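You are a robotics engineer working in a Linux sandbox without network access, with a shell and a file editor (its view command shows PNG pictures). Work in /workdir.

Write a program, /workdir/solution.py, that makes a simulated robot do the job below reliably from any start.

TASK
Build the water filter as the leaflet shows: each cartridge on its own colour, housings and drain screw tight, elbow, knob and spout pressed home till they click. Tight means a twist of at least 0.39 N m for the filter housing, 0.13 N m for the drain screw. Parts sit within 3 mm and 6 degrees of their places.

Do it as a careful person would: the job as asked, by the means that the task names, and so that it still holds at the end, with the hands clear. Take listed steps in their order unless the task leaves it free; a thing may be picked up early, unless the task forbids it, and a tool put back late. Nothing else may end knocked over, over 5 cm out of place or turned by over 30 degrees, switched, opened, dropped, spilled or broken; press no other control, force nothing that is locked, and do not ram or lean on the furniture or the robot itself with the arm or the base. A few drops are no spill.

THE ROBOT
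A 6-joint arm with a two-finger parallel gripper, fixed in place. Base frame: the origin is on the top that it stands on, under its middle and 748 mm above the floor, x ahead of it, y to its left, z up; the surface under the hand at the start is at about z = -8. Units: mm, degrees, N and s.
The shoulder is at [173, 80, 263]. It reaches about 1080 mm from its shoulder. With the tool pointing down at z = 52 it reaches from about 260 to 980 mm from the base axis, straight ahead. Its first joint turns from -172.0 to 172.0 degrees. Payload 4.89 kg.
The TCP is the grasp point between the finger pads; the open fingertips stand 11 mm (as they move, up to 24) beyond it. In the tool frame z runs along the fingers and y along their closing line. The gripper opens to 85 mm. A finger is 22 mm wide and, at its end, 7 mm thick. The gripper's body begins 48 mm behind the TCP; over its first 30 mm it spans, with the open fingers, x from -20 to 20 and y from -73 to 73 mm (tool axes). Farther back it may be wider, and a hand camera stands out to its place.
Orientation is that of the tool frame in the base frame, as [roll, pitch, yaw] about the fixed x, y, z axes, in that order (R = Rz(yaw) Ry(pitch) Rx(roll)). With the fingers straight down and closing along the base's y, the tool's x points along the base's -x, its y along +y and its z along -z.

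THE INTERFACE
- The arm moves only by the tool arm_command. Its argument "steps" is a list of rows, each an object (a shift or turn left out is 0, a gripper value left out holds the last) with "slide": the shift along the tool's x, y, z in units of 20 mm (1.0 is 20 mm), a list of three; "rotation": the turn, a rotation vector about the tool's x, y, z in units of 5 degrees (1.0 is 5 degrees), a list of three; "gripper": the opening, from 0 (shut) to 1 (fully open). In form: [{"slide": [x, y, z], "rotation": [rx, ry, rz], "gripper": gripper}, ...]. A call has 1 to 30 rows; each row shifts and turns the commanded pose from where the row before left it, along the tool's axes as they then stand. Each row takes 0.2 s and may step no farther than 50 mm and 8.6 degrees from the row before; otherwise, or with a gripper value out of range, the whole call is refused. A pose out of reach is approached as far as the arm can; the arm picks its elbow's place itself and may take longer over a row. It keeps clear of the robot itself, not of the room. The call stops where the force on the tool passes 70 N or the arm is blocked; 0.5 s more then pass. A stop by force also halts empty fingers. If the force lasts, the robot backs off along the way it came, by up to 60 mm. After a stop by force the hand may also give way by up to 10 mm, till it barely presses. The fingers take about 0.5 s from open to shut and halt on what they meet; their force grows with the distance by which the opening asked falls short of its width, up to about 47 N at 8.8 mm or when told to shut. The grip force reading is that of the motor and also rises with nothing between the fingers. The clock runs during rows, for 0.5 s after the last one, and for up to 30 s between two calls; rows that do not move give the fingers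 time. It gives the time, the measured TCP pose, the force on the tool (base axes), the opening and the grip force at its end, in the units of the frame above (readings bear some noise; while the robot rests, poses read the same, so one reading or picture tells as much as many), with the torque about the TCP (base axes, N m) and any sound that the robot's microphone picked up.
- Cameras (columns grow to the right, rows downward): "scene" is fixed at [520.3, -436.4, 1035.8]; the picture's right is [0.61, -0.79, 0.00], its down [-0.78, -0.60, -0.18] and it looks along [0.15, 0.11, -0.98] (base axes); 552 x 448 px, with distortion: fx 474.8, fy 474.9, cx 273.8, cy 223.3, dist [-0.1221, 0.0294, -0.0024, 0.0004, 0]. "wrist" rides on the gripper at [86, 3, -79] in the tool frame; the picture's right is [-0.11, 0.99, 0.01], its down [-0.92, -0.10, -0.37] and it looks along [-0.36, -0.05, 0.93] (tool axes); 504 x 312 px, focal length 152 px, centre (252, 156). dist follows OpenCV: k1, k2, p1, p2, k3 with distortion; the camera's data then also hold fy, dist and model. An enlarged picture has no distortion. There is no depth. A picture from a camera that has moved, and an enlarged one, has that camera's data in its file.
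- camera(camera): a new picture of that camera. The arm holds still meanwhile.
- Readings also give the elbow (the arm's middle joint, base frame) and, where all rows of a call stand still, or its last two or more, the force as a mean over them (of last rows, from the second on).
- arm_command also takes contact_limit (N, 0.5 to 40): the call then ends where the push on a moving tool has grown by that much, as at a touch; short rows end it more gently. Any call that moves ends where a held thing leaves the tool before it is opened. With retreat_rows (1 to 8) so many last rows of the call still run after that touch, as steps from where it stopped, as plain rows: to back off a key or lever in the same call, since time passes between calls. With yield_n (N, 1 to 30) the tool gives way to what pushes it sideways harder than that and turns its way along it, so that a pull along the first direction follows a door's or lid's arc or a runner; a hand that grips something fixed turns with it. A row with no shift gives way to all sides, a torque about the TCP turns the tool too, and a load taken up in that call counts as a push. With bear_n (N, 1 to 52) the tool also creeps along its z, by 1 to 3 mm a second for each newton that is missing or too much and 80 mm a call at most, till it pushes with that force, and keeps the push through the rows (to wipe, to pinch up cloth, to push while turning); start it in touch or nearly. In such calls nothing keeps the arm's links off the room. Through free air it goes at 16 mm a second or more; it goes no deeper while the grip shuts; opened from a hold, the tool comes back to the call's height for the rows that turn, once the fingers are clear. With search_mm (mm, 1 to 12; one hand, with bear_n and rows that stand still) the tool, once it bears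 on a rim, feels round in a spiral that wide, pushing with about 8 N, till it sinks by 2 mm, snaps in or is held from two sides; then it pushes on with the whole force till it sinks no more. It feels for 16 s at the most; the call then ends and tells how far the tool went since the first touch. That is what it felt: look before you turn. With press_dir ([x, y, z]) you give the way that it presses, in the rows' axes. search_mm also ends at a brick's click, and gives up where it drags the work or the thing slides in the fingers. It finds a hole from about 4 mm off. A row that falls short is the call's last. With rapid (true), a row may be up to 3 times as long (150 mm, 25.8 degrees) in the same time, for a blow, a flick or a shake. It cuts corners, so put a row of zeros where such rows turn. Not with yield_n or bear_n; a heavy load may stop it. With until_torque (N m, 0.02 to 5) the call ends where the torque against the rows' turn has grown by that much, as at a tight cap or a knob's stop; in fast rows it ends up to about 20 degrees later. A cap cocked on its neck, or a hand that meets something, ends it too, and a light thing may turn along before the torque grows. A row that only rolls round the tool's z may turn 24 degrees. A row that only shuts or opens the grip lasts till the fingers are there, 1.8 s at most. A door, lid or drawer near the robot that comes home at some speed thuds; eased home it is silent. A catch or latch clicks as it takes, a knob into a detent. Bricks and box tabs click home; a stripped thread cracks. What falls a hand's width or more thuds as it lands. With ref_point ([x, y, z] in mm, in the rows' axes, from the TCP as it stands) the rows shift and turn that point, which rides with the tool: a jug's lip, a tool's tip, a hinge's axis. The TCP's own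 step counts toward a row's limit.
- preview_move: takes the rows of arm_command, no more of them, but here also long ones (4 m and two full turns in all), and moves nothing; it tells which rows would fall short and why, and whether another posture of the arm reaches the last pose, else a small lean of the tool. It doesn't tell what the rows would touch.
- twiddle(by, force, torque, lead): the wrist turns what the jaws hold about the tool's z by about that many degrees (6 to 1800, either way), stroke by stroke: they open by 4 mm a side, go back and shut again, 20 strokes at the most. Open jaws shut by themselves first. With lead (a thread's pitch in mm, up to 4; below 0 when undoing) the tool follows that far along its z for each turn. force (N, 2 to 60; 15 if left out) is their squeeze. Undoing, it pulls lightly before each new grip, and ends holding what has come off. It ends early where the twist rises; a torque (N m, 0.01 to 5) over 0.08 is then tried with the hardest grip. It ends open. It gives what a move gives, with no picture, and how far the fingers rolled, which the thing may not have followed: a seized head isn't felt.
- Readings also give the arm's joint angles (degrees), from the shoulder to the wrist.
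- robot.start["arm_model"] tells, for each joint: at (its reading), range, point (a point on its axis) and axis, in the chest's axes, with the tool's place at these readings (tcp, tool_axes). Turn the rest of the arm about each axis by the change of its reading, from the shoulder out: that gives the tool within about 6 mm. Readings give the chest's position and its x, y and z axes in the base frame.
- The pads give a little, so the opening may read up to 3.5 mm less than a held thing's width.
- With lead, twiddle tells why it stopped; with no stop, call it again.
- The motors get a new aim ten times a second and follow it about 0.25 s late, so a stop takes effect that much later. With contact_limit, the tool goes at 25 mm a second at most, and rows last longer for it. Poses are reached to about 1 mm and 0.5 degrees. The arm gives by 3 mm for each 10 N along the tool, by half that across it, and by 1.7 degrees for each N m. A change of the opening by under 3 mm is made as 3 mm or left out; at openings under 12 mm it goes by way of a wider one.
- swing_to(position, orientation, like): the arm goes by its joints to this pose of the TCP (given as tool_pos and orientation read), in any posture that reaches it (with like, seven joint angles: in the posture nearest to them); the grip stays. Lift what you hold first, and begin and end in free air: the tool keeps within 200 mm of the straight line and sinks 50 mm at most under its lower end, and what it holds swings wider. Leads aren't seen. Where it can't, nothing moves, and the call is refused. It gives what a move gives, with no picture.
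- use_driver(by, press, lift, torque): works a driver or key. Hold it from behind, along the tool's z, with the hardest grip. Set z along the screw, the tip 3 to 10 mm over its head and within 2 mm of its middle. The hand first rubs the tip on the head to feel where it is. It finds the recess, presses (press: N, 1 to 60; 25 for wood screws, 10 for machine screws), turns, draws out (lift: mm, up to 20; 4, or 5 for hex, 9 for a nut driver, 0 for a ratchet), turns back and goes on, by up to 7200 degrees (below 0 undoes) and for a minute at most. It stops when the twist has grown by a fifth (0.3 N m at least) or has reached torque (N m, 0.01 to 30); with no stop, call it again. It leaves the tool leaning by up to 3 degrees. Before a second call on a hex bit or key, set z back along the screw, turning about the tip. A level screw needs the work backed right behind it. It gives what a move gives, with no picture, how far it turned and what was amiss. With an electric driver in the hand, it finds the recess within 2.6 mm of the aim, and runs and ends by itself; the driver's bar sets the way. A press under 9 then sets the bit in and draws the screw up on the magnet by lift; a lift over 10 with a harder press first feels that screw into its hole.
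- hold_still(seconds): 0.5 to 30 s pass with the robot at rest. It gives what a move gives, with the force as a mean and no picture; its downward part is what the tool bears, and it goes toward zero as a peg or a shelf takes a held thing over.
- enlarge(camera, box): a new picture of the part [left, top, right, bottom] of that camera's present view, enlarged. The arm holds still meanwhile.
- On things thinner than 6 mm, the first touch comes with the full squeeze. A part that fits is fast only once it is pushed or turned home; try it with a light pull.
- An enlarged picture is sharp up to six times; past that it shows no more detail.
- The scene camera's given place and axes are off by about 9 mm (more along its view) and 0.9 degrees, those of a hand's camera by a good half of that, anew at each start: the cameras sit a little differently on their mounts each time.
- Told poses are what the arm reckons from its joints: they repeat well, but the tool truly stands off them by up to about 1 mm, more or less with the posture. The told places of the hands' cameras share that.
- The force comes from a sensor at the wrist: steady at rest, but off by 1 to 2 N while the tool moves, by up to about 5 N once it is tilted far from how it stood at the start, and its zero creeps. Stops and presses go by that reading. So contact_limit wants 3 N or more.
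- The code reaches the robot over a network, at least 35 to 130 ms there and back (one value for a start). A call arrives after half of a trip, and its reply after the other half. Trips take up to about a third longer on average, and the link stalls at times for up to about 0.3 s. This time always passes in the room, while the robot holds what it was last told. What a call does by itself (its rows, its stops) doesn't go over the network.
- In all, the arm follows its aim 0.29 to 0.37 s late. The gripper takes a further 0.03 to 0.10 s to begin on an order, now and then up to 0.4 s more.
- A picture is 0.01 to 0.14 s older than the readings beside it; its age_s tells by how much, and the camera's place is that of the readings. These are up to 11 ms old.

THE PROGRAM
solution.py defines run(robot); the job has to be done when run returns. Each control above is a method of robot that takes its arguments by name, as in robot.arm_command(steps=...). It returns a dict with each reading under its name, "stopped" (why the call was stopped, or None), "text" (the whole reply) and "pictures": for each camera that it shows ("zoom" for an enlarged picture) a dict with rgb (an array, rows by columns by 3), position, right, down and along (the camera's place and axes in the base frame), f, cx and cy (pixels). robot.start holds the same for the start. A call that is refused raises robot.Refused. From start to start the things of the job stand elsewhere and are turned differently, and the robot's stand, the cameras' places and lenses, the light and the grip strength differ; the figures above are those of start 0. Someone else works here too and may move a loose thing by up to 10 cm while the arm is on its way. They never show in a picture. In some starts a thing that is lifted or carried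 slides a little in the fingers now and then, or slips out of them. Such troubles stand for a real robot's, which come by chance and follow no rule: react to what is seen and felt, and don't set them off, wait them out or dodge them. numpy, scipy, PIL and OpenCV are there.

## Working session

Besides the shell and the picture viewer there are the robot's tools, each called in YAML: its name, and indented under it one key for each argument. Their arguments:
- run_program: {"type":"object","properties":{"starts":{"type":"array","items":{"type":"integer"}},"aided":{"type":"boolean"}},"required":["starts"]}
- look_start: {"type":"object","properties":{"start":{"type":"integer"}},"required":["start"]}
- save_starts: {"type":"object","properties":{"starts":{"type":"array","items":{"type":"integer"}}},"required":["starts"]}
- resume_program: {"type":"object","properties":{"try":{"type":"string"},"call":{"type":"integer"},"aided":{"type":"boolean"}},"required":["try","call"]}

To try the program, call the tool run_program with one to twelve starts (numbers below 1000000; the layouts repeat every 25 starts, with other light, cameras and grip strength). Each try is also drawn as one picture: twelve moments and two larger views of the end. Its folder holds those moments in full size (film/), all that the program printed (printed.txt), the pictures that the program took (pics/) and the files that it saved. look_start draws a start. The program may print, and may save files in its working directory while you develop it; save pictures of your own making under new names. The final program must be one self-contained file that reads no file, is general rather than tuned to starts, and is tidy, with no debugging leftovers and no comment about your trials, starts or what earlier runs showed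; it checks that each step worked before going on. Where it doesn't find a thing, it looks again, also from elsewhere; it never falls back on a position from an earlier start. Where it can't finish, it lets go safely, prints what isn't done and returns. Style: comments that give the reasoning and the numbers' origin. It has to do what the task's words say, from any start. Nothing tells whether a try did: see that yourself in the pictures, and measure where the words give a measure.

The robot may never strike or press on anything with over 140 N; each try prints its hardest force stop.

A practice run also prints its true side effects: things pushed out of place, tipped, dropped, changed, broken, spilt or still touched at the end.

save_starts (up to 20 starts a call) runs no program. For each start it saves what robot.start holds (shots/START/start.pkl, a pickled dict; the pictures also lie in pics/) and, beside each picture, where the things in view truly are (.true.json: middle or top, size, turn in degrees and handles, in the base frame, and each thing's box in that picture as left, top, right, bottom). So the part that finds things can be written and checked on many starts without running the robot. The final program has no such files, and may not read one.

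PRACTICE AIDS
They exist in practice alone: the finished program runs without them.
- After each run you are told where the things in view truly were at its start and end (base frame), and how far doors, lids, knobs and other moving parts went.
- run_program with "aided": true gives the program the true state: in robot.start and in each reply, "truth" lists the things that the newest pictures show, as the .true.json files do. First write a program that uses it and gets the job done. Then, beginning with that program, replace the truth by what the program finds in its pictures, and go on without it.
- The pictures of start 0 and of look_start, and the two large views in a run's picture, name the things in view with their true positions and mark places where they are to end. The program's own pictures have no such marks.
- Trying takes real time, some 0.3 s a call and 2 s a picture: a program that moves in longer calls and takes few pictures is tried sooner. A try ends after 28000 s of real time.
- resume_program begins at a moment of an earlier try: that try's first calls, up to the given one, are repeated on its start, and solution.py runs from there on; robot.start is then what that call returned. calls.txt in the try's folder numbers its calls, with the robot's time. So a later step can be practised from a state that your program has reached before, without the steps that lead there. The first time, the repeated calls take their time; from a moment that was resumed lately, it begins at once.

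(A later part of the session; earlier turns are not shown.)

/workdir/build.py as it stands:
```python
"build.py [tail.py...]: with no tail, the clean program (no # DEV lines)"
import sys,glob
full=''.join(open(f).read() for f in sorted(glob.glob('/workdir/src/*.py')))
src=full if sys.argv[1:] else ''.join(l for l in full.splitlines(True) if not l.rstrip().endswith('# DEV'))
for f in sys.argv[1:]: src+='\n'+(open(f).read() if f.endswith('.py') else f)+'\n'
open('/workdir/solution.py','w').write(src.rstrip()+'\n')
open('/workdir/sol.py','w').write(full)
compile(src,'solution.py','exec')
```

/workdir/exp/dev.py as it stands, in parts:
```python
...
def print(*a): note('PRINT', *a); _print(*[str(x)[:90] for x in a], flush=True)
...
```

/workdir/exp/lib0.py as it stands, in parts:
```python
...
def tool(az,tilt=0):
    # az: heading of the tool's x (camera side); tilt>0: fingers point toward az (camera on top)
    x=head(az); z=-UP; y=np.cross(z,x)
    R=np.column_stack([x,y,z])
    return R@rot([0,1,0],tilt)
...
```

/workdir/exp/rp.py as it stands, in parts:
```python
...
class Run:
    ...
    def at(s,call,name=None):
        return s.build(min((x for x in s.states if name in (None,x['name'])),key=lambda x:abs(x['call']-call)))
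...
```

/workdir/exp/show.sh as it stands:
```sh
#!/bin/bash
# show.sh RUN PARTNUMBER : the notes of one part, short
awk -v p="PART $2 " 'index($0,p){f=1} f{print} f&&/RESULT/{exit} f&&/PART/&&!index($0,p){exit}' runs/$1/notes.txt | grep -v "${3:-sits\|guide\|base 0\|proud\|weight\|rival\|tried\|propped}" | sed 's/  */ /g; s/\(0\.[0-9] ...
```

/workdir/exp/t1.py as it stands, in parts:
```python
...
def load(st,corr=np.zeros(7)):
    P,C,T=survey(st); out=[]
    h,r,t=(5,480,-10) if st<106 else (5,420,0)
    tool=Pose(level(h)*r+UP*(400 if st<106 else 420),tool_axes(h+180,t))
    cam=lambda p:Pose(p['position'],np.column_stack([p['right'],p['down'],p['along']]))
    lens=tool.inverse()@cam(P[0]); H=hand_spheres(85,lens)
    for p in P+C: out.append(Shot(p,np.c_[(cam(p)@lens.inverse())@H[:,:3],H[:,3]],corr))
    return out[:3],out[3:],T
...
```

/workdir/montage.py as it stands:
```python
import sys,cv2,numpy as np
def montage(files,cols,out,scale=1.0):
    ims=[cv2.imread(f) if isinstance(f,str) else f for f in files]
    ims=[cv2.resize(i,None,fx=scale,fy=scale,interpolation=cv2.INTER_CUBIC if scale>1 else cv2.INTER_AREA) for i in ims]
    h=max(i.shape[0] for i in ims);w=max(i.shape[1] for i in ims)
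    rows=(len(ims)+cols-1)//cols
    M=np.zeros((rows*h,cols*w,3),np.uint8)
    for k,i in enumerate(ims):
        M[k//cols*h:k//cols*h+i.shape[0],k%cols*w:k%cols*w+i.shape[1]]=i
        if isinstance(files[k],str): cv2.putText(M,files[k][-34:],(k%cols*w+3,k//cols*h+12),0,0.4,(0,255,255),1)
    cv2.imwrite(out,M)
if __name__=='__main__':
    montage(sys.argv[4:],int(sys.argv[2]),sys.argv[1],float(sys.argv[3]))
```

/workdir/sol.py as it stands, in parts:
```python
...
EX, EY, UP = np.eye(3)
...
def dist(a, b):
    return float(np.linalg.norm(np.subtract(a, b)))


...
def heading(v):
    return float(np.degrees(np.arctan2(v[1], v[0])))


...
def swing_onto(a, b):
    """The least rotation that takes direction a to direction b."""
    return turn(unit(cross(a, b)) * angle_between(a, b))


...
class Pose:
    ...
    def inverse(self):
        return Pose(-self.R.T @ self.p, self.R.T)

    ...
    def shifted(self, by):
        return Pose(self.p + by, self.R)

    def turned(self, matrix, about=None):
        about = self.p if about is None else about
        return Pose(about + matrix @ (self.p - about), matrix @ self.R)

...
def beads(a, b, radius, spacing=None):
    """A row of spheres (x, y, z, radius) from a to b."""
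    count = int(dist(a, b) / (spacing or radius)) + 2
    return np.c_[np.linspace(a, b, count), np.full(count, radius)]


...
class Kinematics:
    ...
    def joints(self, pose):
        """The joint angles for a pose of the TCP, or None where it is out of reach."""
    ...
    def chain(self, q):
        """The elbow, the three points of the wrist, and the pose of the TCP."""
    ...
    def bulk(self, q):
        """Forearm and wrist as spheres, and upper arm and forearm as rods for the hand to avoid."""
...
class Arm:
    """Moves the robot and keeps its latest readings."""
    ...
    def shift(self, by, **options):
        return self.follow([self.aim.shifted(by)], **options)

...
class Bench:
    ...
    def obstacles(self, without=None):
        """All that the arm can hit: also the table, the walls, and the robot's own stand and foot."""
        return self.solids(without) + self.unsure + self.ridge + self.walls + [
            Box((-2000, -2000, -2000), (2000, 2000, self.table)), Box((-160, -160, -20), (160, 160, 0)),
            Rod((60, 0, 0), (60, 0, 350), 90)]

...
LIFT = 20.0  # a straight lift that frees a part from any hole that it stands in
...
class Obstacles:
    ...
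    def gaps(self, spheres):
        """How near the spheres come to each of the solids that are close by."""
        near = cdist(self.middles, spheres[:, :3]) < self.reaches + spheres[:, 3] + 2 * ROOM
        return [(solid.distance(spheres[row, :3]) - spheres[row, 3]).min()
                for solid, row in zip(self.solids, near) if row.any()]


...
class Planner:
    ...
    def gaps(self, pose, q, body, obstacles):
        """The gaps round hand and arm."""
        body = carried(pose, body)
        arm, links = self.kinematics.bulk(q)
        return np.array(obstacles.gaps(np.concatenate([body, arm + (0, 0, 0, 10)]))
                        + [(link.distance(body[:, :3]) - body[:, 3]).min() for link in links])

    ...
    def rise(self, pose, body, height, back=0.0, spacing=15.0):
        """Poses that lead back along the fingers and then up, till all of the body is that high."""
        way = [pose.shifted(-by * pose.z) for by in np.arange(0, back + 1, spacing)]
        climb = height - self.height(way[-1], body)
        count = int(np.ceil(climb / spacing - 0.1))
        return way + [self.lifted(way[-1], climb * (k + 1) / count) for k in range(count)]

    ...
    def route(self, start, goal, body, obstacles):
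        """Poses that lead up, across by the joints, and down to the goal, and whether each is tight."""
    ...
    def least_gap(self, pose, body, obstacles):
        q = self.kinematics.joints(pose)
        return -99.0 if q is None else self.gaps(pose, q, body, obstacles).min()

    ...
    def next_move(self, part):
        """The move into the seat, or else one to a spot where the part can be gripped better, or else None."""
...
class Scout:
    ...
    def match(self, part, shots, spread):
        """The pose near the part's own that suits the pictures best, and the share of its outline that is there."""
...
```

View /workdir/tmp/m1.png

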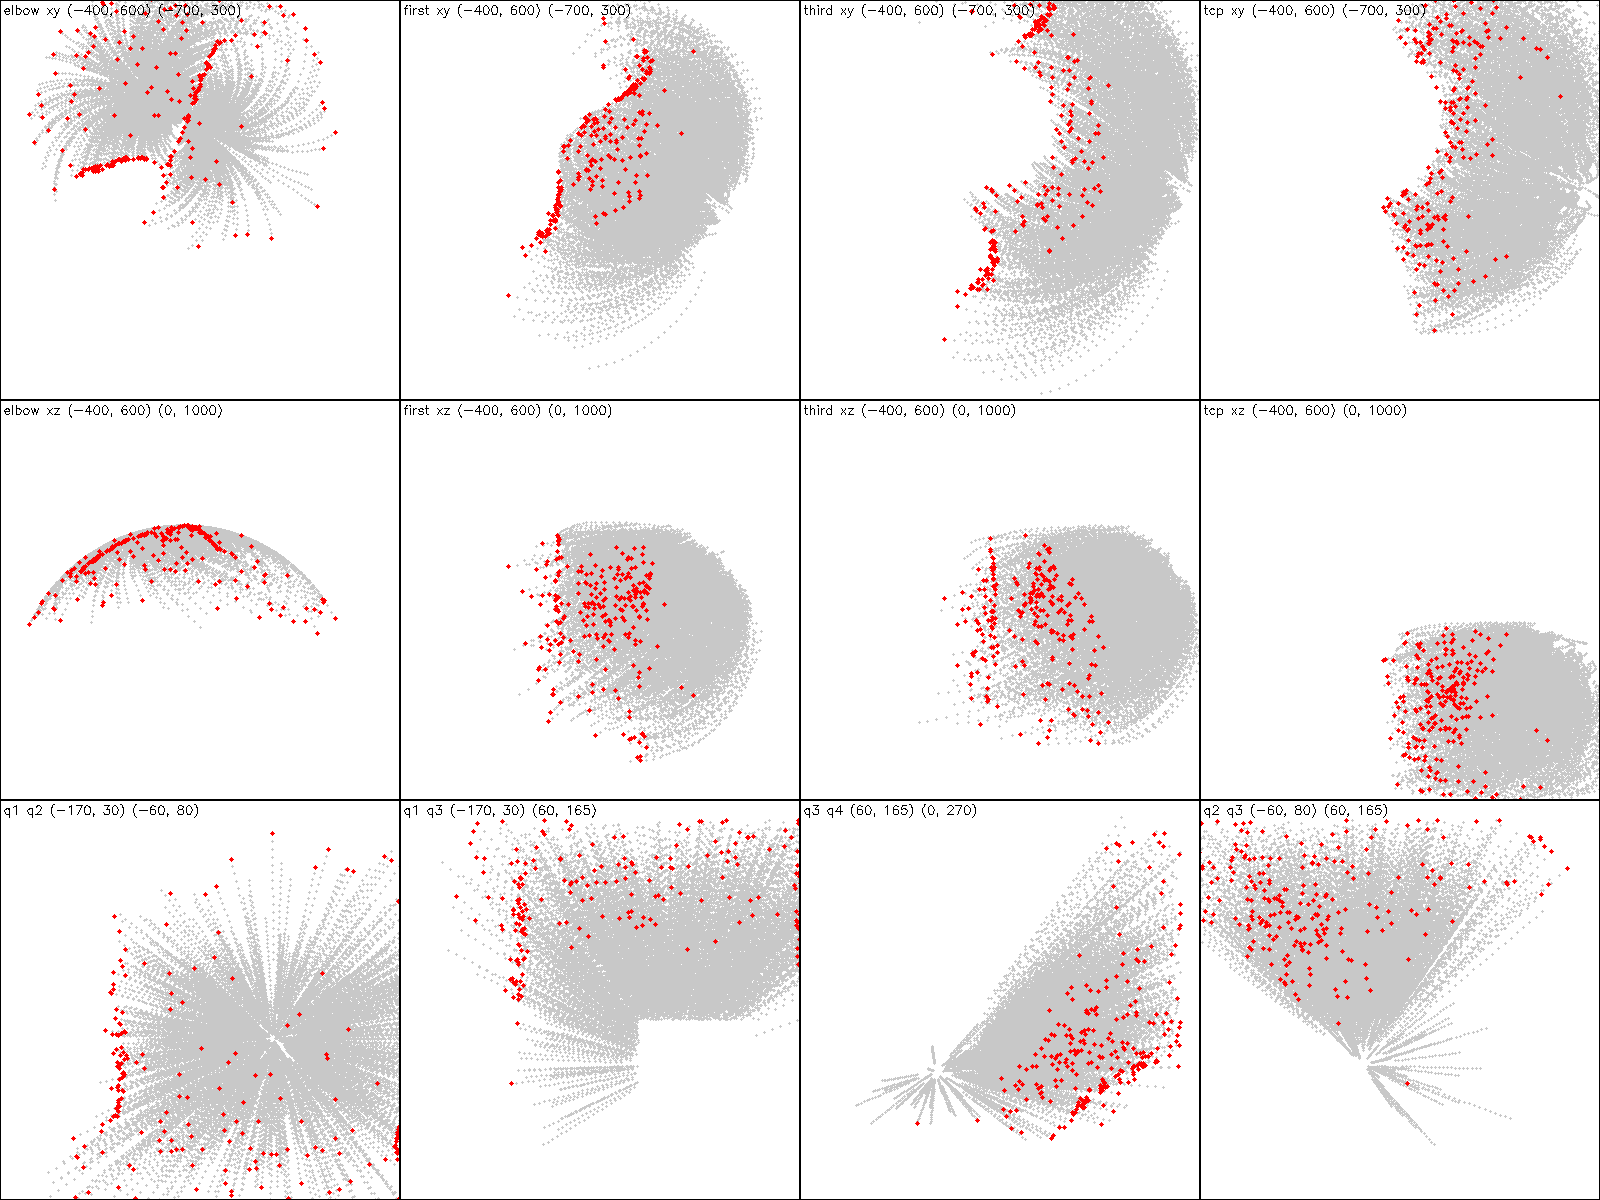

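```bash
cd /workdir && export OMP_NUM_THREADS=1 OPENBLAS_NUM_THREADS=1; cat > exp/pv3.py <<'E'
import sys; sys.path+=['exp','.']
from rp import *
ok,bad,FO,FB=pickle.load(open('tmp/pv.pkl','rb'))
R=Run('033_start264'); f,args,x=R.at(620,'transfer'); K=f.arm.kinematics; pl=f.planner
body=pl.body(85); O=Obstacles(f.bench.obstacles()[-2:])
def own(q): return pl.gaps(K.chain(q)[1],q,body,O).min()
def sph(q):
    s,l=K.bulk(q); return np.concatenate([s,beads(l[0].a,l[0].b,65)])
gb=np.array([own(q) for q in bad]); print('own gaps of bad',np.percentile(gb,[0,10,25,40,50,60,75,90,100]))
rest=bad[gb>0.5]; print(len(rest))
sub=ok[(ok[:,0]<-95)|(ok[:,0]>15)][::3]
SB=[sph(q) for q in rest]; SO=[sph(q) for q in sub]
def d(S,c): return np.array([(np.hypot(*(s[:,:2]-c).T)-s[:,3]).min() for s in S])
best=[]
for x in range(-200,-20,10):
  for y in range(-320,-150,10):
    db,do=d(SB,(x,y)),d(SO,(x,y)); lim=np.percentile(do,0.2)
    best.append(((db<lim+6).sum(),x,y,lim))
best.sort(reverse=True); print(best[:8])
_,x,y,lim=best[0]; db=d(SB,(x,y))
for q,a,g in zip(rest,db,gb[gb>0.5]):
    if a>lim+12: print(q,'%.0f %.0f'%(a,g), K.chain(q)[1].p)
for s in (0,1,2,3,4,5,25,26,27,50,75):
    p=pickle.load(open('shots/%d/start.pkl'%s,'rb')); print(s,p['pictures']['scene']['position'],p['tool_pos'])
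E
python3 exp/pv3.py | tail -70
```

```text
[ -55.1  -39.3  134.3   65.1   76.5 -110.1] 208 8 [268.3  34.8 303.5]
[-84.8  47.7 143.1 197.9  54.3  75.1] 145 77 [ 366.8 -337.9  -19. ]
[ -16.2  -44.2  150.6   97.2   81.4 -132.5] 202 45 [242.  124.2 204.4]
[ -0.1 -43.3 156.6 116.   89.  -20.2] 159 9 [239.6 138.  179.8]
[-131.6  -44.4  150.1  100.5   79.7 -112.7] 110 44 [  87.5 -235.9  214. ]
[ -0.3 -56.1 133.1  66.4  83.7  29.4] 160 17 [144.  160.1 333.2]
[ 48.8  61.9 143.1 241.  130.4  39. ] 236 30 [340.1 284.6  17.4]
[ 35.6 -24.  126.  112.1  94.9  11.9] 63 82 [279.5 296.4 349.6]
[-106.3  -10.2  125.6  128.5   46.3  104.6] 62 89 [ 232.1 -483.9  365.1]
[ 43.3 -19.3 131.1 111.4  91.4 -93.6] 83 82 [206.3 314.2 275.8]
[-34.5 -43.6 142.2  60.5  54.5  34.4] 226 7 [258.  197.3 295.5]
[  -5.1  -57.2  139.6   64.5   65.8 -116.3] 175 8 [139.  227.2 303.8]
[-85.3  19.5 157.6 166.4  86.4  18.4] 136 10 [ 226.4 -201.9   16. ]
[ 34.5 -24.4 126.9 111.6  79.8 108.1] 63 85 [243.1 340.3 345.7]
[-57.2 -49.3 147.5  90.9  83.8  38.7] 199 38 [267.1 -26.2 232.3]
[-102.3  -59.   147.4   89.4   89.3  133.7] 191 31 [ 165.8 -157.9  252.5]
[-90.3 -38.9 132.8  63.8  82.5   2.1] 135 23 [225.  -91.2 309.3]
[-110.6  -24.9  138.1   90.3   96.5  158.7] 62 81 [  96.5 -205.8  233.4]
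[-80.1 -15.9 131.6  59.8  84.2   3.1] 163 16 [232.3 -64.5 283.6]
[  77.6  -10.7  130.2  139.9  146.2 -111.4] 90 55 [212. 379. 396.]
[ -67.1   47.4  143.5  229.3  110.7 -130.5] 214 49 [ 283.  -402.5   49.8]
[ 34.1 -24.9 127.7  97.9 113.5  58. ] 61 77 [274.4 190.2 332.1]
[ -19.4  -32.2  139.    78.1   79.8 -117.3] 207 20 [233.8 126.5 252.3]
[-72.5  21.3 146.7 132.  107.2 -22.2] 191 29 [ 173.7 -153.5   29.5]
[ 42.3 -20.5 148.7 161.8  64.  -33.5] 76 79 [166.2 421.8 292.1]
[-111.2  -13.1  149.   143.2   81.   124.5] 64 79 [ 110.  -347.1  170.5]
[ -84.3  -38.7  143.5   72.7   61.  -134.1] 150 3 [318.6 -59.8 261.7]
[ 37.4 -23.3 127.5  88.7 133.5 -59.5] 64 25 [287.5 132.6 361.1]
[-114.   -20.6  148.5   91.8   49.9 -123.3] 71 57 [ 271.3 -238.3  211.5]
[-48.4 -25.5 134.3  62.8  86.9  -3.1] 226 21 [225.8  34.8 280.2]
[ 39.6 -21.9 125.2 108.3 120.9  61.8] 69 75 [315.9 224.8 368.4]
[ -8.7  19.7 145.  103.8  77.9   6.6] 324 49 [174.9 169.5  82.5]
[-87.6 -35.5 144.2  80.2  71.1  25.9] 140 28 [276.8 -94.2 234.4]
[ 47.7 -18.2 129.4 118.2 108.4  61.6] 88 78 [259.5 305.1 309.4]
[-125.5  -57.1  139.7   80.6   83.1  -89.2] 162 21 [ 121.1 -195.1  300.5]
[-30.  -24.2 140.7  77.3  75.4  14.5] 222 39 [248.8 116.2 230.7]
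[  -6.   -10.3  149.    92.6   76.8 -147.7] 191 42 [161.6 179.4 151. ]
[-48.9 -36.5 132.3  59.8  84.6   3. ] 227 12 [228.4  45.4 311.4]
[ 44.4 -18.8 135.  112.2 128.2  88.3] 86 72 [285.9 199.2 294.9]
[ 46.7 -19.  129.9 111.5  95.6  78.4] 83 81 [206.2 316.3 285.1]
[-60.9  33.9 148.4 162.8 133.2  98.8] 228 40 [ 157.1 -239.8   24.2]
[ 57.2 -17.4 128.5  98.6 116.   87.9] 95 76 [193.4 258.2 293.3]
[-86.6 -29.2 133.2  65.2  76.   10.2] 131 22 [258.5 -92.4 293.2]
[-74.3 -37.3 139.5  74.6  81.1  10.8] 167 37 [252.8 -52.8 259.6]
[-114.8  -31.8  118.2   46.1   65.2   15.5] 64 79 [ 231.3 -191.2  416.6]
[ 22.   60.5 153.  247.4  64.4 131.6] 287 6 [303.2 355.7  20.1]
[-44.6 -41.5 133.8  64.7  72.2  18.7] 226 17 [271.5  83.6 314.9]
[ -5.5  63.  151.8 225.1 143.2 -97.7] 324 7 [332.5 -86.4   9.1]
[-107.4   18.9  130.    95.5   84.7    3.1] 71 84 [ 147.2 -243.8  105.4]
[-132.2  -58.6  133.6   69.    84.2 -135.8] 152 18 [ 116.9 -173.4  335.5]
[-102.   -11.6  152.8  119.6  100.4  155.4] 94 14 [ 113.8 -180.9  115.7]
[-33.7  68.6 147.4 241.8  48.1 -48.9] 277 17 [501.6  60.7 -18.2]
[-60.2 -20.7 134.1  63.2  87.6   0.6] 215 22 [228.7  -4.7 273.2]
[-118.9  -33.4  139.5   82.1   66.3   23.4] 81 54 [ 193.  -237.7  265.7]
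[-73.7 -47.7 153.5  95.   62.3  64.9] 182 27 [330.4 -46.6 212.7]
[  22.8  -45.6  157.3  104.4   70.  -110.5] 75 8 [ 96.8 250.7 177.2]
[ -54.4   59.5  140.4  237.7  116.9 -134. ] 257 41 [ 338.8 -346.8    0.7]
[  -2.1  -38.2  150.2   90.9   65.2 -124.4] 166 26 [183.4 231.3 209.3]
[-141.9  -64.   139.9   79.4   84.   116.4] 141 29 [  69.8 -194.8  310.1]
0 [ 520.3 -436.4 1035.8] [466.1, -340.5, 249.8]
1 [ 575.7 -537.7 1002.9] [430.4, -121.6, 251.2]
2 [-270.4 -259.8 1101. ] [549.5, 26.5, 306.1]
3 [-161.8  -54.8  723.6] [365.3, -392.4, 302.5]
4 [ 395.1 -630.5 1027. ] [245.1, -431.9, 290.1]
5 [ 654.9 -556.2 1083.6] [364.9, -391.9, 285.6]
25 [ 445.8 -423.2 1021.4] [485.9, -37.0, 252.2]
26 [ 432.9 -396.5 1033.7] [382.7, -443.7, 289.7]
27 [-106.4 -289.   744.8] [638.2, -54.9, 282.5]
50 [ 588.9 -687.7  987.7] [587.3, -250.2, 315.5]
75 [-1086.3    93.   1507.8] [563.0, 190.9, 251.0]
```

```bash
cd /workdir && exp/show.sh 033_start275 15 "guide\|FINAL"; echo; exp/show.sh 033_start276 13 | head -20; echo;  exp/show.sh 033_start267 12 | head -12; exp/show.sh 033_start267 14; for r in runs/033*; do echo $r $(grep -c "tamped" $r/notes.txt) $(grep -c "slow way" $r/notes.txt) $(grep -c "  tight" $r/notes.txt) $(grep -c wriggled $r/notes.txt) $(grep -c preview $r/calls.txt) $(grep END $r/notes.txt); done
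```

```text
1158 #729 PART 15 spout 100.0
1158 #729 plan az 188 tilt -40 -> az 47 tilt -44 cost 9 34 [ 784.2 -469.3 26.9]
1164 #731 match spout 1 0.60 [ 0.8 -0. -0. ] 0.1 
1172 #735 gripped 10.1 10.0 [2.3 0.2 1.8] 88.9
1172 #737 match spout 1 0.64 [-0.3 1.2 0.4] 0.8 
1174 #739 weight 1.8 0.06
1174 #739 PRINT spout: no free way there
1188 #748 rival 0.42 0.69 [-4.2 -0.2 1.8]
1188 #748 match spout 2 0.69 [ 4.9 -0.6 -1.8] 5.2 
1188 #748 sits [-155.8 150.8 -29.9] lean 5.0 yaw 141.0
1188 #748 plan az 188 tilt -40 -> az 60 tilt -45 cost 9 38 [ 784.2 -469.3 26.9]
1197 #750 match spout 1 0.68 [ 0.1 0.3 -0. ] 0.1 
1204 #754 gripped 10.1 10.0 [2.3 0.8 1. ] 88.8
1204 #756 match spout 1 0.64 [ 0.3 -1.3 0.2] 0.6 
1206 #758 weight 1.4 0.14
1215 #766 in hand 0.16 0.26 aside 30.0 [-15.2 0. 21.9] [ -0.1 -18.6 0.6] 
1215 #767 base 0.40 [ 0.2 -0.6 -0. ] 0.55 [ 730.4 -355.9 -7.8]
1218 #771 over [ 0.1 -0.3 12.9] -0.4
1220 #772 down [-1. -0.1 7.7] [-1.2 0.2 -1.1] 
1221 #773 wriggled [0. 0. 0.] [-0.6 0. -0.1] [-1.8 0.7 -0.6]
1223 #775 down [-0.6 0.1 1.1] [-2.7 0.9 -0.7] False
1227 #779 match spout 1 0.65 [ 0.7 -0.9 0.2] 0.4 
1227 #779 sits [ 2.9 7.3 -1. ] lean 3.1 yaw 16.6
1227 #779 sits [ 2.9 7.3 -1. ] lean 3.1 yaw 16.6
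1227 #779 proud 1.4
1235 #783 base 0.60 [0.3 0.4 0. ] 0.58 [ 730.7 -355.6 -7.8]
1242 #787 gripped 10.1 10.0 [ 0.9 -0.1 1.3] 88.7
1242 #788 match spout 1 0.63 [0.4 0.5 0.1] 0.4 
1245 #790 press 10 [ 786.3 -468.1 158.3] [-0.1 0. 12. ] 
1246 #791 press 25 [ 787.2 -468. 158. ] [ 0. -0.1 25. ] 
1248 #792 press 40 [ 787.2 -468.1 157.8] [ 0.4 -0.1 41.3] 
1249 #793 HEARD snap
1249 #793 press 52 [ 786. -467.4 157. ] [ 1.1 -1.3 49.6] snap
1254 #797 match spout 1 0.77 [ 0.5 0.3 -1.6] 0.6 
1254 #797 sits [-0.6 0.2 -1.6] lean 0.6 yaw 0.0
1254 #797 proud -1.6
1258 #798 PRINT The water filter is built.
1258 #798 END cpu 328

952 #682 PART 13 elbow -100.0
952 #687 plan az 116 tilt -20 -> az 120 tilt -20 cost 8 79 [ 478.9 -337.6 8.6]
966 #689 match elbow 1 0.78 [ 0.4 0.2 -0.1] 0.1 TRUE[-1.9 -0.2 0.3] tilt 90
975 #693 gripped 0.0 34.3 [ 0.2 -0.3 0.6] 25.8
976 #694 PRINT elbow: the jaws missed it
985 #701 match elbow 2 0.05 [-1.2 1.7 1.5] 3.6 TRUE[-42.7 32.1 -1.2] tilt 90
994 #709 candidate elbow 0.65 [ 681. -512.9 7.8] -0.00
1003 #713 match elbow 2 0.72 [ 0. 0.1 -0.3] 0.4 TRUE[-1. -1.2 0.5] tilt 90
1003 #717 plan az 134 tilt 10 -> az 120 tilt 10 cost 8 80 [ 478.9 -337.6 8.6]
1016 #719 match elbow 1 0.77 [ 0.5 -0.3 -0. ] 0.1 TRUE[-1.6 -0.9 0.6] tilt 90
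1024 #723 gripped 35.1 34.3 [0.2 1.1 1.3] 31.6
1024 #724 match elbow 1 0.79 [2.3 1.4 0.1] 0.4 TRUE[-1.9 -0.3 0.4] tilt 90
1031 #727 in hand 0.82 0.82 aside 0.5 [ 0.8 0. -0.5] [ 0.4 0.3 -0. ] TRUE[-2. 0.1 0.1] tilt 90 TRUE[-1.7 -0.4 -0.6] tilt 90
1043 #734 match elbow 2 0.78 [-1. 0.6 0.3] 0.6 TRUE[-1.2 -0.8 -0.2] tilt 90
1043 #734 plan az 120 tilt 40 -> az 120 tilt -50 cost 12 45 [ 610.6 -180.3 34.9]
1048 #736 match elbow 1 0.70 [ 0.5 -0.4 -0.1] 0.1 TRUE[-1.7 -0.4 -0.1] tilt 90
1056 #740 gripped 35.6 34.3 [-0.8 0.7 1.5] 31.5
1056 #741 match elbow 1 0.73 [ 1.8 1.6 -0.1] 0.6 TRUE[-2.4 -0. 0. ] tilt 90
1064 #744 in hand 0.73 0.75 aside 0.6 [-0.3 -0.4 0.6] [ 0.2 -0.9 0.2] TRUE[-1.4 -1.2 -0.8] tilt 0 TRUE[-1.4 -0.4 -0.6] tilt 0
1067 #749 over [ 0.1 0.4 13.4] 0.8

790 #879 PART 12 drain screw -38.0
790 #879 plan az 114 tilt -20 -> az 75 tilt -20 cost 4 7 [ 656.1 -259.5 30.3]
800 #882 match drain screw 1 0.66 [-0.3 -0.1 -0. ] 0.0 TRUE[-1.1 -0.4 0.6] tilt 4
809 #886 gripped 0.0 20.6 [0.4 0.9 0.6] 44.4
810 #887 PRINT drain screw: the jaws missed it
823 #894 match drain screw 2 0.25 [-0.1 -3.3 -0.2] 11.9 TRUE[-52. -73.1 0.8] tilt 180
835 #900 candidate drain screw 0.63 [ 710.6 -712.7 6.1] -0.99
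841 #904 match drain screw 2 0.86 [ 0.2 -0.6 -1.2] 0.8 TRUE[-0.8 0.3 1.1] tilt 180
841 #905 plan az 124 tilt -30 -> az 120 tilt 61 cost 44 85 [ 402.6 -467.5 9.3]
862 #908 match drain screw 1 0.85 [ 0.2 -0. -0. ] 0.0 TRUE[-1. 0.3 1.2] tilt 180
871 #912 gripped 21.1 20.6 [0.6 1. 1.9] 59.2
871 #913 match drain screw 1 0.75 [ 0.3 -1.3 -0. ] 0.1 TRUE[-1.3 1.7 1.2] tilt 180
1353 #1185 PART 14 knob 38.0
1353 #1185 plan az 125 tilt -20 -> az 44 tilt -20 cost 2 7 [ 601.1 -202.4 24.7]
1359 #1187 match knob 1 0.79 [-0.2 -0.2 -0.1] 0.0 TRUE[-0.9 -0.2 0.1] tilt 0
1367 #1191 gripped 25.2 25.7 [0.4 0.9 0.5] 59.4
1367 #1192 match knob 1 0.69 [-0.5 0.1 -0.4] 0.2 TRUE[-0.4 -0.7 0.5] tilt 0
1369 #1193 PRINT knob: it has slipped out of the jaws
1371 #1195 slow way out
1380 #1200 match knob 2 0.28 [-3.1 -0.3 1.1] 6.2 TRUE[ 1.6 -0.8 -20.8] tilt 0
1391 #1206 candidate knob 0.66 [ 788.6 -597.3 7.9] 0.99
1397 #1210 match knob 2 0.77 [ 0.1 -0. -0.3] 0.2 TRUE[-0.7 0.4 0.4] tilt 0
1397 #1210 plan az 119 tilt -20 -> az 44 tilt -20 cost 2 7 [ 601.1 -202.4 24.7]
1402 #1212 match knob 1 0.78 [-0.1 -0.1 -0.1] 0.0 TRUE[-0.6 0.5 0.4] tilt 0
1411 #1216 gripped 25.2 25.7 [0.8 0.8 0.4] 59.9
1411 #1217 match knob 1 0.66 [-0.3 -0.2 -0.4] 0.1 TRUE[-0.2 0.2 0.8] tilt 0
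1418 #1220 in hand 0.62 0.58 aside 0.6 [-1.4 0.1 0.9] [-0. 0.2 -0. ] TRUE[-0.8 -0.6 0.4] tilt 0 TRUE[0.2 0.6 0.8] tilt 0
1422 #1225 over [-0.2 -0.1 11.7] -0.1
1423 #1226 down [ 0.2 -0.2 1.5] [-0.6 0.4 -0.3] False
1427 #1229 match knob 1 0.91 [-0. -0. -1.4] 0.1 TRUE[-1.1 -0.2 0.6] tilt 0
1436 #1233 match knob 1 0.83 [-0.1 0.2 -0.1] 0.0 TRUE[-1.3 -0.2 -0.7] tilt 0
1444 #1238 press 10 [ 601.6 -202.4 75.3] [-0.3 1.6 8.7] 
1446 #1239 press 25 [ 601.9 -202.5 75. ] [-4.9 2.1 25.5] 
1447 #1240 HEARD snap
1447 #1240 press 40 [ 601. -202.3 74.1] [-3.7 1.2 38.1] snap
1450 #1242 slow way out
1453 #1244 match knob 1 0.84 [ 0.4 0.2 -0.8] 0.2 TRUE[-1.8 -0.2 1.1] tilt 0
1453 #1244 PART 15 spout 100.0
runs/033_start264 0 2 0 0 152 803 #649 END cpu 184
runs/033_start265 0 2 2 0 425 1223 #1149 END cpu 109
runs/033_start266 0 4 0 2 243 1345 #998 END cpu 105
runs/033_start267 7 8 2 1 405 1509 #1279 END cpu 134
runs/033_start270 1 6 1 2 114 1278 #845 END cpu 102
runs/033_start271 1 6 0 0 234 1438 #1009 END cpu 203
runs/033_start274 0 4 0 0 151 1350 #924 END cpu 178
runs/033_start275 1 3 1 2 38 1258 #798 END cpu 328
runs/033_start276 0 2 0 2 148 1270 #894 END cpu 124
runs/033_start277 1 5 0 1 58 1508 #927 END cpu 218
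```

```bash
cd /workdir && export OMP_NUM_THREADS=1 OPENBLAS_NUM_THREADS=1; grep -n "PART\|tamped\|proud\|match seal" runs/033_start267/notes.txt | sed 's/  */ /g' | head -60 | cut -c1-140; cat > exp/r1.py <<'E'
import sys; sys.path+=['exp','.']
from rp import *
R=Run('033_start275')
f,args,x=R.at(729,'transfer')
part=args[0]; pl=f.planner; b=f.bench; K=f.arm.kinematics
mv=pl.next_move(part); g=mv.grasp
f2,a2,x2=R.at(737,'match'); p2,s=f2.match(*a2)
print(g.tool.p, f2.arm.pose.p, K.joints(g.tool), K.joints(mv.goal@g.hold.inverse()))
for hold in (g.hold,f2.arm.pose.inverse()@p2):
    b.held,b.hold=part,hold; f.arm.opening=10.1; f.arm.pose=f.arm.aim=f2.arm.pose.shifted(20*UP); f.arm.q=K.joints(f.arm.pose)
    depth=part.scale*(part.kind.entry-part.kind.rest)
    above=mv.goal.shifted((depth+LIFT)*UP)@b.hold.inverse()
    O=Obstacles(b.obstacles(part))
    print(K.joints(above),pl.least_gap(above,f.body(),O))
    up=(p2.turned(swing_onto(p2.z,UP))@hold.inverse()).shifted(20*UP); print('upright',K.joints(up),pl.least_gap(up,f.body(),O))
    for start in (f.arm.pose,up):
      try:
        w=pl.route(start,above,f.body(),O); print('ok',len(w))
      except Trouble as e:
        print(e)
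        for p in pl.rise(start,f.body(),190,spacing=30): print(p.p,K.joints(p),pl.least_gap(p,f.body(),O))
E
python3 exp/r1.py
```

```text
17:33 #61 PART 0 seal ring -76.0
19:69 #63 match seal ring 1 0.96 [-0. -0.3 0.6] 0.4 TRUE[-0.9 0.5 0.6] tilt 0
21:77 #68 match seal ring 1 0.90 [ 0. -0.3 0.2] 0.5 TRUE[-1. 0.9 0.5] tilt 1
30:90 #80 match seal ring 1 0.85 [ 0.2 -0.1 9.1] 13.2 TRUE[-1.1 0.3 -0.1] tilt 12
34:95 #85 match seal ring 2 0.84 [-0.1 0.2 8.7] 10.3 TRUE[-1.2 0.2 0.4] tilt 12
36:95 #85 proud 8.7
38:106 #91 tamped [ 0.7 -0.2 9.1] [-0.2 0.1 2.1]
42:110 #95 match seal ring 1 0.92 [0.2 0.3 9.7] 12.1 TRUE[-0.4 0.2 -0.6] tilt 12
45:110 #95 proud 9.7
47:122 #101 tamped [0.4 0.6 8.8] [-0.2 -0.2 1.1]
51:128 #105 match seal ring 1 0.94 [0. 0. 9.9] 13.6 TRUE[-0.3 0.4 -0.8] tilt 14
54:128 #105 proud 9.9
56:140 #111 tamped [-0.2 -0.3 8.5] [-0.5 0.1 1.3]
60:145 #115 match seal ring 1 0.90 [-0.2 -0.1 9.3] 12.9 TRUE[-0.4 0.7 -0.2] tilt 13
63:145 #115 proud 9.3
65:164 #122 tamped [-0.2 1.1 8.6] [-1.1 1.5 3. ]
69:170 #126 match seal ring 1 0.92 [ 0.5 -0. 9.5] 8.9 TRUE[-1.1 0.2 -0.4] tilt 11
72:170 #126 proud 9.5
74:181 #132 tamped [0.2 0.1 7.8] [-0.4 0.5 0.7]
77:185 #136 match seal ring 1 0.85 [-0.1 0.6 9.6] 11.9 TRUE[-1.4 -0.1 -0.5] tilt 12
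80:185 #136 proud 9.6
82:198 #142 tamped [-0.1 -0.1 -0.8] [-0.4 -0.3 2.7]
85:204 #146 match seal ring 1 0.89 [-0. 0.4 0.8] 0.3 TRUE[-1.5 0.1 -0.7] tilt 0
88:204 #146 proud 0.8
89:204 #146 PART 1 seal ring 0.0
91:214 #148 match seal ring 1 0.97 [-0.3 -0. 0.4] 0.3 TRUE[-0.9 0. 0.8] tilt 0
93:223 #153 match seal ring 1 0.91 [-0.1 -0.7 0.4] 0.6 TRUE[-0.8 0.8 0.4] tilt 1
101:236 #165 match seal ring 1 0.84 [-0.5 0.1 0.6] 1.8 TRUE[-0.8 0.5 -0.5] tilt 0
104:240 #170 match seal ring 2 0.89 [-0.4 -0.1 0.3] 2.2 TRUE[-1.1 0.6 -0.2] tilt 0
106:240 #170 proud 0.3
107:240 #170 PART 2 seal ring 76.0
109:246 #172 match seal ring 1 0.95 [-0. 0.3 0.6] 0.3 TRUE[-1.5 0.7 0.9] tilt 0
111:255 #177 match seal ring 1 0.93 [0.4 0.3 0.8] 1.5 TRUE[-0.9 1.4 1.1] tilt 2
119:269 #189 match seal ring 1 0.92 [-0.4 -0.3 0.7] 2.0 TRUE[-0.2 -0. -0.6] tilt 0
122:269 #189 proud 0.7
123:269 #255 PART 3 core tube -76.0
125:269 #256 match seal ring 1 0.85 [ 0.3 0.6 -0.8] 0.5 TRUE[-1.7 -0.1 0.8] tilt 0
128:269 #256 proud -0.8
143:305 #277 proud 1.5
144:305 #277 PART 4 core tube 0.0
146:305 #278 match seal ring 1 0.91 [-0.8 -0.4 1.2] 0.5 TRUE[-0.7 0.7 -1.1] tilt 0
149:305 #278 proud 1.2
163:332 #298 proud 2.1
164:332 #298 PART 5 core tube 76.0
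167:332 #299 match seal ring 1 0.90 [-0.5 -0.2 2.7] 9.9 TRUE[-0.1 0. -2.6] tilt 0
170:332 #299 proud 2.7
172:345 #305 tamped [ 0.2 0.1 -0.6] [-0.7 1.2 3.2]
175:351 #309 match seal ring 1 0.93 [-0.4 -0.9 0.3] 2.1 TRUE[-0.2 0.5 -0.2] tilt 0
178:351 #309 proud 0.3
180:351 #310 match seal ring 1 0.93 [-0.4 -0.9 0.4] 2.1 TRUE[-0.2 0.5 -0.3] tilt 0
183:351 #310 proud 0.4
197:378 #330 proud 2.2
198:378 #330 PART 6 white cartridge -76.0
202:378 #331 proud 0.3
216:409 #364 proud 1.2
217:409 #364 PART 7 black cartridge 0.0
221:409 #365 proud 3.7
235:438 #386 proud 0.8
236:438 #409 PART 8 orange cartridge 76.0
240:438 #410 proud 4.1
  match spout 1 0.64 [-0.3  1.2  0.4] 0.8 
[ 953.5 -479.7  127.6] [ 954.6 -479.5  127.5] [-42.7  76.8  27.  132.   60.3 -42.8] [-30.3  76.   16.4  80.2 132.6 107.4]
[-30.3  75.9  12.1  75.9 132.6 107.4] 18.999999926608403
upright [-44.   74.   32.  135.7  56.  -44.6] 8.104148762869618
ok 39
ok 40
None -99.0
upright [-43.5  73.7  32.3 136.2  58.2 -42.1] 8.104148762869618
no free way there
[ 954.6 -479.5  147.5] [-42.6  75.8  25.9 129.7  60.7 -42.6] 7.8457170013972135
[ 954.6 -479.5  174.9] [-42.6  74.3  25.1 127.3  60.7 -42.6] 35.20978523787417
[ 954.6 -479.5  202.2] [-42.6  73.   23.6 124.6  60.7 -42.6] 62.5738534743511
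[ 954.6 -479.5  229.6] [-42.6  72.2  21.3 121.4  60.7 -42.6] 87.81534955867465
[ 954.6 -479.5  257. ] [-42.6  71.9  18.  117.8  60.7 -42.6] 88.34979018840878
[ 954.6 -479.5  284.3] [-42.6  72.5  12.8 113.1  60.7 -42.6] 88.89194021592081
[ 950.9 -477.7  311.7] [-42.7  71.7  10.2 109.8  60.7 -42.7] 89.1885445595014
no free way there
[ 947.6 -480.4  147.2] [-43.5  73.7  32.3 136.2  58.2 -42.1] 8.104148762869618
[ 947.6 -480.4  174.5] [-43.5  71.9  31.8 133.9  58.2 -42.1] 35.42514277429773
[ 947.6 -480.4  201.8] [-43.5  70.4  30.9 131.5  58.2 -42.1] 62.74613678572584
[ 947.6 -480.4  229.2] [-43.5  69.1  29.4 128.7  58.2 -42.1] 86.9922816652024
[ 947.6 -480.4  256.5] [-43.5  68.2  27.2 125.6  58.2 -42.1] 87.56499709491084
[ 947.6 -480.4  283.8] [-43.5  67.6  24.3 122.2  58.2 -42.1] 88.15427861681098
[ 947.6 -480.4  311.1] [-43.5  67.6  20.3 118.2  58.2 -42.1] 88.75097432109735
```

```bash
cd /workdir && export OMP_NUM_THREADS=1 OPENBLAS_NUM_THREADS=1; rm -f tmp/m1.png; cat exp/q2.py; python3 exp/q2.py 033 "[(267,79),(267,94),(267,104),(267,114),(267,125),(267,135)]" | cut -c1-150; cat > exp/r2.py <<'E'
import sys; sys.path+=['exp','.']
from rp import *
R=Run('033_start267')
for x in R.states:
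    if x['name'] in('sight_base',) and 84<x['call']<145:
        p=[p for p in x['parts'] if p[4]][0]; print(x['call'],'ring slope',heading(p[1][1][:,2]),'tool y',heading(x['tool'][1][:,1]), x['scale'], x['base'][0])
E
python3 exp/r2.py; grep -h tamped runs/03[0-3]*/notes.txt | sed 's/  */ /g' | awk '{print}' | cut -d' ' -f4- | tr '\n' ';' | cut -c1-3500
```

```text
"overlay of match calls with wide context: q2.py RUN '[(start,call),...]'"
from rp import *
ims=[]; sol.note=lambda *a:0
for st,call in eval(sys.argv[2]):
    R=Run('%s_start%d'%(sys.argv[1],st)); f,args,x=R.at(call,'match'); p=args[0]; g=p.pose; p.pose=f.match(*args[:3])[0]
    for sh in args[1][:int(sys.argv[3]) if len(sys.argv)>3 else 1]:
        im=draw(sh,[(p.shape,p.pose),(p.shape,g)],f.bench.solids(p),size=520); cv2.putText(im,'%d #%d'%(st,call),(4,14),0,.45,(0,255,255)); ims.append(im)
montage(ims,3,'tmp/m1.png')
86 ring slope -172.53227446965695 tool y 13.599999999999985 1.0401605715928453 [ 598.2 -259.3   -6.1]
96 ring slope -82.63044417828436 tool y 93.50034906709092 1.0401605715928453 [ 598.  -259.5   -6.1]
106 ring slope -1.8434288305802735 tool y 173.69965093450406 1.0401605715928453 [ 598.2 -259.3   -6.1]
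117 ring slope -97.20373012582486 tool y -101.69947640308521 1.0401605715928453 [ 598.3 -259.6   -6.1]
127 ring slope -16.08404491362822 tool y -21.999301866881463 1.0401605715928453 [ 598.3 -259.2   -6.1]
137 ring slope -109.82626132603205 tool y -106.29965093450404 1.0401605715928453 [ 598.3 -259.5   -6.1]
[-0.4 0.1 -0.8] [-0.8 0.6 3.3];[-1.1 0.4 8.8] [-1.9 0.4 0.6];[-0.4 -0.3 -0.9] [-1.9 -1.2 2.2];[-0.1 -0.7 -1.5] [-1.3 -1.1 2.9];[ 0.3 0. -1.1] [-0.3 -0.8 3. ];[ 0.6 0.5 -1.2] [-1.4 0.5 5.6];[ 0.4 -0. -0.5] [ 0.2 -0.1 3.4];[-0.2 -0.4 -0.6] [-0.4 0.1 4.4];[-0.3 0.4 -0.7] [-0.2 0.3 2.7];[ 0.3 0.1 -0.8] [0. 0.2 2.5];[ 0. 0. -0.9] [-0.3 -0.8 2.9];[ 0.2 -0.2 -0.9] [-0.6 -0.8 3.2];[ 0.1 -0.2 -0.9] [-0.3 -1. 2.9];[ 0.4 0. -0.5] [0.1 0.3 3.2];[-0.1 -0.8 -0.7] [-0.4 0.9 5.3];[-0.2 0.7 -0.6] [-0.1 0.9 5. ];[-0.1 -0.8 -0.8] [0.3 1.1 3.7];[ 0.6 0.6 -0.5] [0. 0.9 3.8];[ 0.4 -1.2 -0.7] [-0.1 0.8 3.7];[ 0.3 0.3 -0.4] [-0.1 0.6 3.3];[ 0.1 -0. -0.8] [-0.2 0.9 3.9];[ 0.1 0.4 -0.6] [-0.2 2.8 4.8];[ 0.3 -0.3 -0.2] [0.1 0.7 4.5];[-0.5 0.1 -1.2] [-0.8 0.7 3.7];[ 0. 0.1 -0.7] [-0.4 0.7 3.1];[ 0.4 -0.4 -0.4] [0. 0.6 1.1];[-0.3 0.5 -0.3] [-0.3 0. 1.4];[-0.6 -0.4 -0.1] [-1.8 0.8 4.9];[-0.3 0.1 0. ] [-1.2 0.1 4.1];[ 0.5 0.3 -0.4] [-1.4 0.3 4.4];[ 0.4 0.7 -0.4] [-1.5 0.7 4.8];[ 0.1 0.3 -0.6] [-0.4 0.5 2.6];[-0.4 0.9 -0.4] [-1.9 0.6 4.9];[-0.2 0.1 -0.2] [-1.2 0.5 4.6];[-0.3 -0.1 -0.2] [-0.9 0.7 3.5];[ 1.1 0.1 -0.6] [-1.7 0.6 4.7];[ 0.1 0. -0.6] [-0.9 0. 4. ];[ 0.4 0.1 -0.9] [-0.5 0. 2.9];[ 0. -0.1 -0.4] [-0.6 0.1 3.7];[-0.5 0.4 -1. ] [-0.7 0.9 3.2];[ 0.1 0.8 13.1] [0.4 0.8 1.6];[ 0.3 0.6 13. ] [-0.1 0.9 1.3];[ 0.6 -0.9 11.2] [ 0.3 -0.1 -0.3];[ 0.1 -0.5 2. ] [ 0.4 0.1 -0.1];[ 0.4 0.1 -0.8] [-0.8 0.6 3.4];[-0.4 -0.1 -1.1] [-0.6 0.5 4.2];[ 0.5 0.3 -0.8] [-0.1 -0.1 3.2];[-0.6 0. -1. ] [-0.3 0.1 4. ];[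 0.1 -0.4 -0.6] [0.3 0.2 3.4];[ 0.4 -0.1 -0.8] [-0.6 0.2 3.5];[ 0.4 -0.2 -0.9] [0.3 0.7 3. ];[ 0.1 -0.2 -0.9] [-0.3 -0.3 3.2];[-0.1 -0.7 0.1] [-1.1 -0.6 4.8];[ 0.3 -0.1 -0.5] [-0.7 0.1 2.7];[ 0.4 -0.2 -0.5] [-0.1 -0.4 3.4];[0.6 1.2 2.6] [2.2 4.2 1.3];[ 0.4 -0.5 13.5] [0. 0.2 0.3];[0.9 0.8 8. ] [0.7 0.2 1.1];[-0.7 0. -0.7] [ 0.9 -0.4 1.7];[ 0.7 -0.2 9.1] [-0.2 0.1 2.1];[0.4 0.6 8.8] [-0.2 -0.2 1.1];[-0.2 -0.3 8.5] [-0.5 0.1 1.3];[-0.2 1.1 8.6] [-1.1 1.5 3. ];[0.2 0.1 7.8] [-0.4 0.5 0.7];[-0.1 -0.1 -0.8] [-0.4 -0.3 2.7];[ 0.2 0.1 -0.6] [-0.7 1.2 3.2];[ 0.6 0.4 -0.9] [-0.3 0.7 3.2];[ 0.7 0.4 -0.5] [-2.5 -0.2 5.7];[ 0.3 -0.3 -0.6] [ 0.5 -0.7 3.1];[ 0. -0.7 -1. ] [0.1 0.1 3.6];
```

View /workdir/tmp/m1.png

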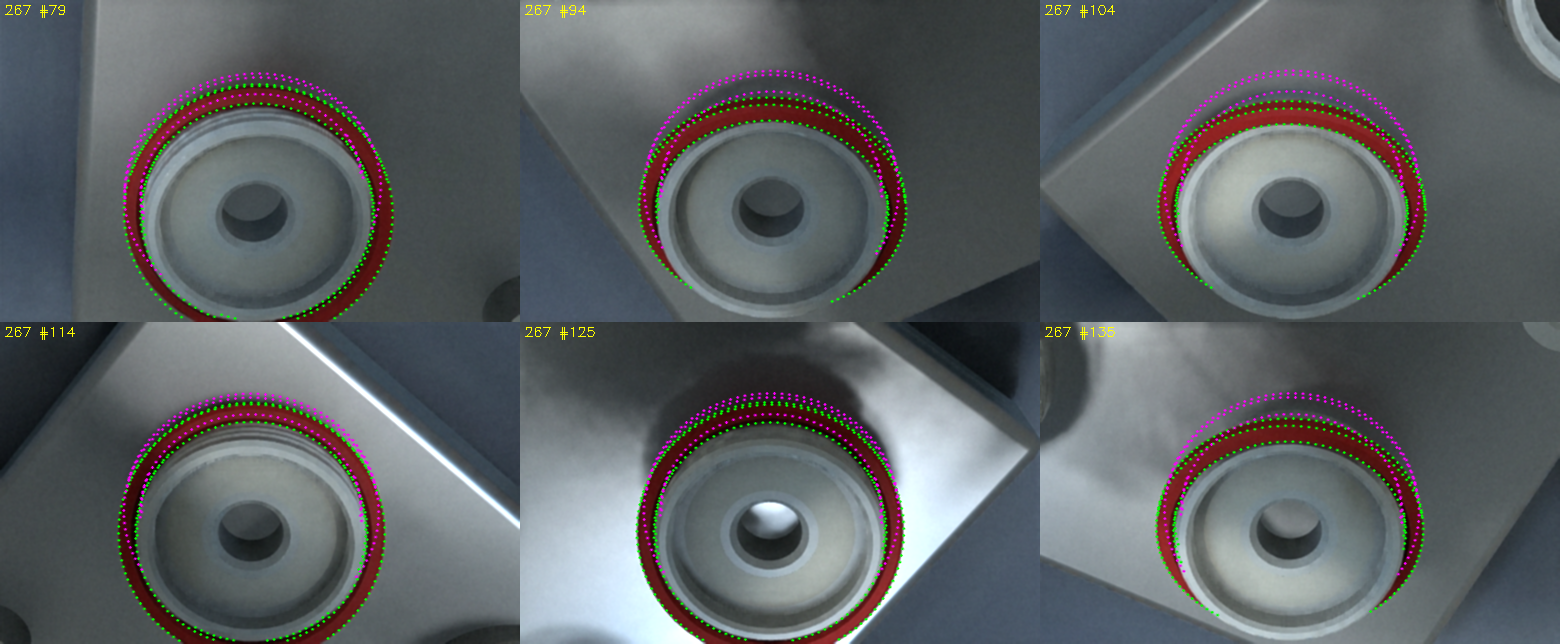

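```bash
cd /workdir && cat > exp/pv.py <<'E'
np.set_printoptions(precision=1, suppress=True, linewidth=200)
def run(robot):
    arm = Arm(robot); z = arm.pose.p[2] - 28
    def ring():
        T = robot.camera(camera='wrist')['truth']
        return [(t['centre'], t['tilt']) for t in T if 'ring' in t['name'] and dist(t['centre'][:2], arm.pose.p[:2]) < 20]
    arm.shift(-12 * UP)
    for k in range(12):
        arm.shift(-2 * UP); print('%.1f %.1f' % (arm.aim.p[2] - z, arm.pose.p[2] - z), arm.force, arm.opening, ring())
        if arm.force[2] > 40 or arm.pose.p[2] < z: break
E
python3 build.py exp/pv.py
```

```text
(no output)
```

resume_program:
  try: "033_start267"
  call: 90
  aided: true

```text
start 267: the program ran to its end; ended at 116 s after 25 calls; force stops 0; side effects: wf seal1 is still touched; picture: runs/037_start267/film.png
truly, at the start (base frame, mm): filter base middle [597.0, -259.0, 16.0], turned 134.0 degrees; seal ring middle [468.0, -312.0, 9.0], turned -49.0 degrees; core tube middle [626.0, -621.0, 47.0], turned 146.0 degrees; sediment cartridge middle [535.0, -45.0, 37.0], turned 117.0 degrees; seal ring middle [490.0, -397.0, 9.0], turned 115.0 degrees; core tube middle [680.0, -586.0, 47.0], turned 54.0 degrees; carbon cartridge middle [611.0, -85.0, 37.0], turned -8.0 degrees; seal ring middle [524.0, -480.0, 9.0], turned -68.0 degrees; core tube middle [735.0, -551.0, 47.0], turned -13.0 degrees; resin cartridge middle [418.0, -77.0, 37.0], turned 48.0 degrees; filter housing middle [386.0, -191.0, 51.0], turned 122.0 degrees; filter housing middle [264.0, -342.0, 20.0], turned 87.0 degrees; filter housing middle [466.0, 67.0, 20.0], turned -67.0 degrees; inlet elbow middle [797.0, -269.0, 1.0], turned 88.0 degrees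; drain screw middle [761.0, -637.0, 6.0], turned -76.0 degrees; flow knob middle [789.0, -597.0, 8.0], turned 122.0 degrees
truly, at the end (base frame, mm): filter base middle [597.0, -259.0, 16.0], turned 134.0 degrees; seal ring middle [468.0, -312.0, 9.0], turned -49.0 degrees; core tube middle [626.0, -621.0, 47.0], turned 146.0 degrees; sediment cartridge middle [535.0, -45.0, 37.0], turned 117.0 degrees; seal ring middle [635.0, -333.0, 32.0], turned 144.0 degrees; core tube middle [680.0, -586.0, 47.0], turned 54.0 degrees; carbon cartridge middle [611.0, -85.0, 37.0], turned -8.0 degrees; seal ring middle [524.0, -480.0, 9.0], turned -68.0 degrees; core tube middle [735.0, -551.0, 47.0], turned -13.0 degrees; resin cartridge middle [418.0, -77.0, 37.0], turned 48.0 degrees; filter housing middle [386.0, -191.0, 51.0], turned 122.0 degrees; filter housing middle [264.0, -342.0, 20.0], turned 87.0 degrees; filter housing middle [466.0, 67.0, 20.0], turned -67.0 degrees; inlet elbow middle [797.0, -269.0, 1.0], turned 88.0 degrees; drain screw middle [761.0, -637.0, 6.0], turned -76.0 degrees; flow knob middle [789.0, -597.0, 8.0], turned 122.0 degrees
14.0 15.1 [ 0.  -0.1  0.4] 49.2 [([634.0, -333.0, 33.0], 12)]
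12.0 13.4 [-0.3  0.   1.2] 49.2 [([634.0, -333.0, 33.0], 11)]
10.0 11.3 [ 1.9 -0.2  1.2] 49.2 [([634.0, -333.0, 33.0], 13)]
8.0 10.0 [0.6 2.9 3.7] 49.6 [([634.0, -333.0, 33.0], 12)]
6.0 9.8 [-1.   3.8  8.2] 49.6 [([635.0, -333.0, 33.0], 13)]
4.0 9.5 [-0.2  4.4 12.1] 49.9 [([635.0, -333.0, 33.0], 12)]
2.0 9.3 [-2.1  3.5 16.7] 50.4 [([635.0, -333.0, 33.0], 12)]
0.0 9.1 [-1.8  6.1 19.3] 50.9 [([635.0, -333.0, 33.0], 12)]
-2.0 8.9 [-2.   7.2 23.5] 50.9 [([635.0, -333.0, 33.0], 12)]
-4.0 8.7 [-3.   7.9 28.2] 51.6 [([635.0, -333.0, 33.0], 12)]
-6.0 8.4 [-5.8  8.5 33.1] 51.1 [([635.0, -333.0, 33.0], 11)]
-8.0 8.1 [-5.4  9.  34.9] 51.1 [([635.0, -333.0, 32.0], 11)]
```

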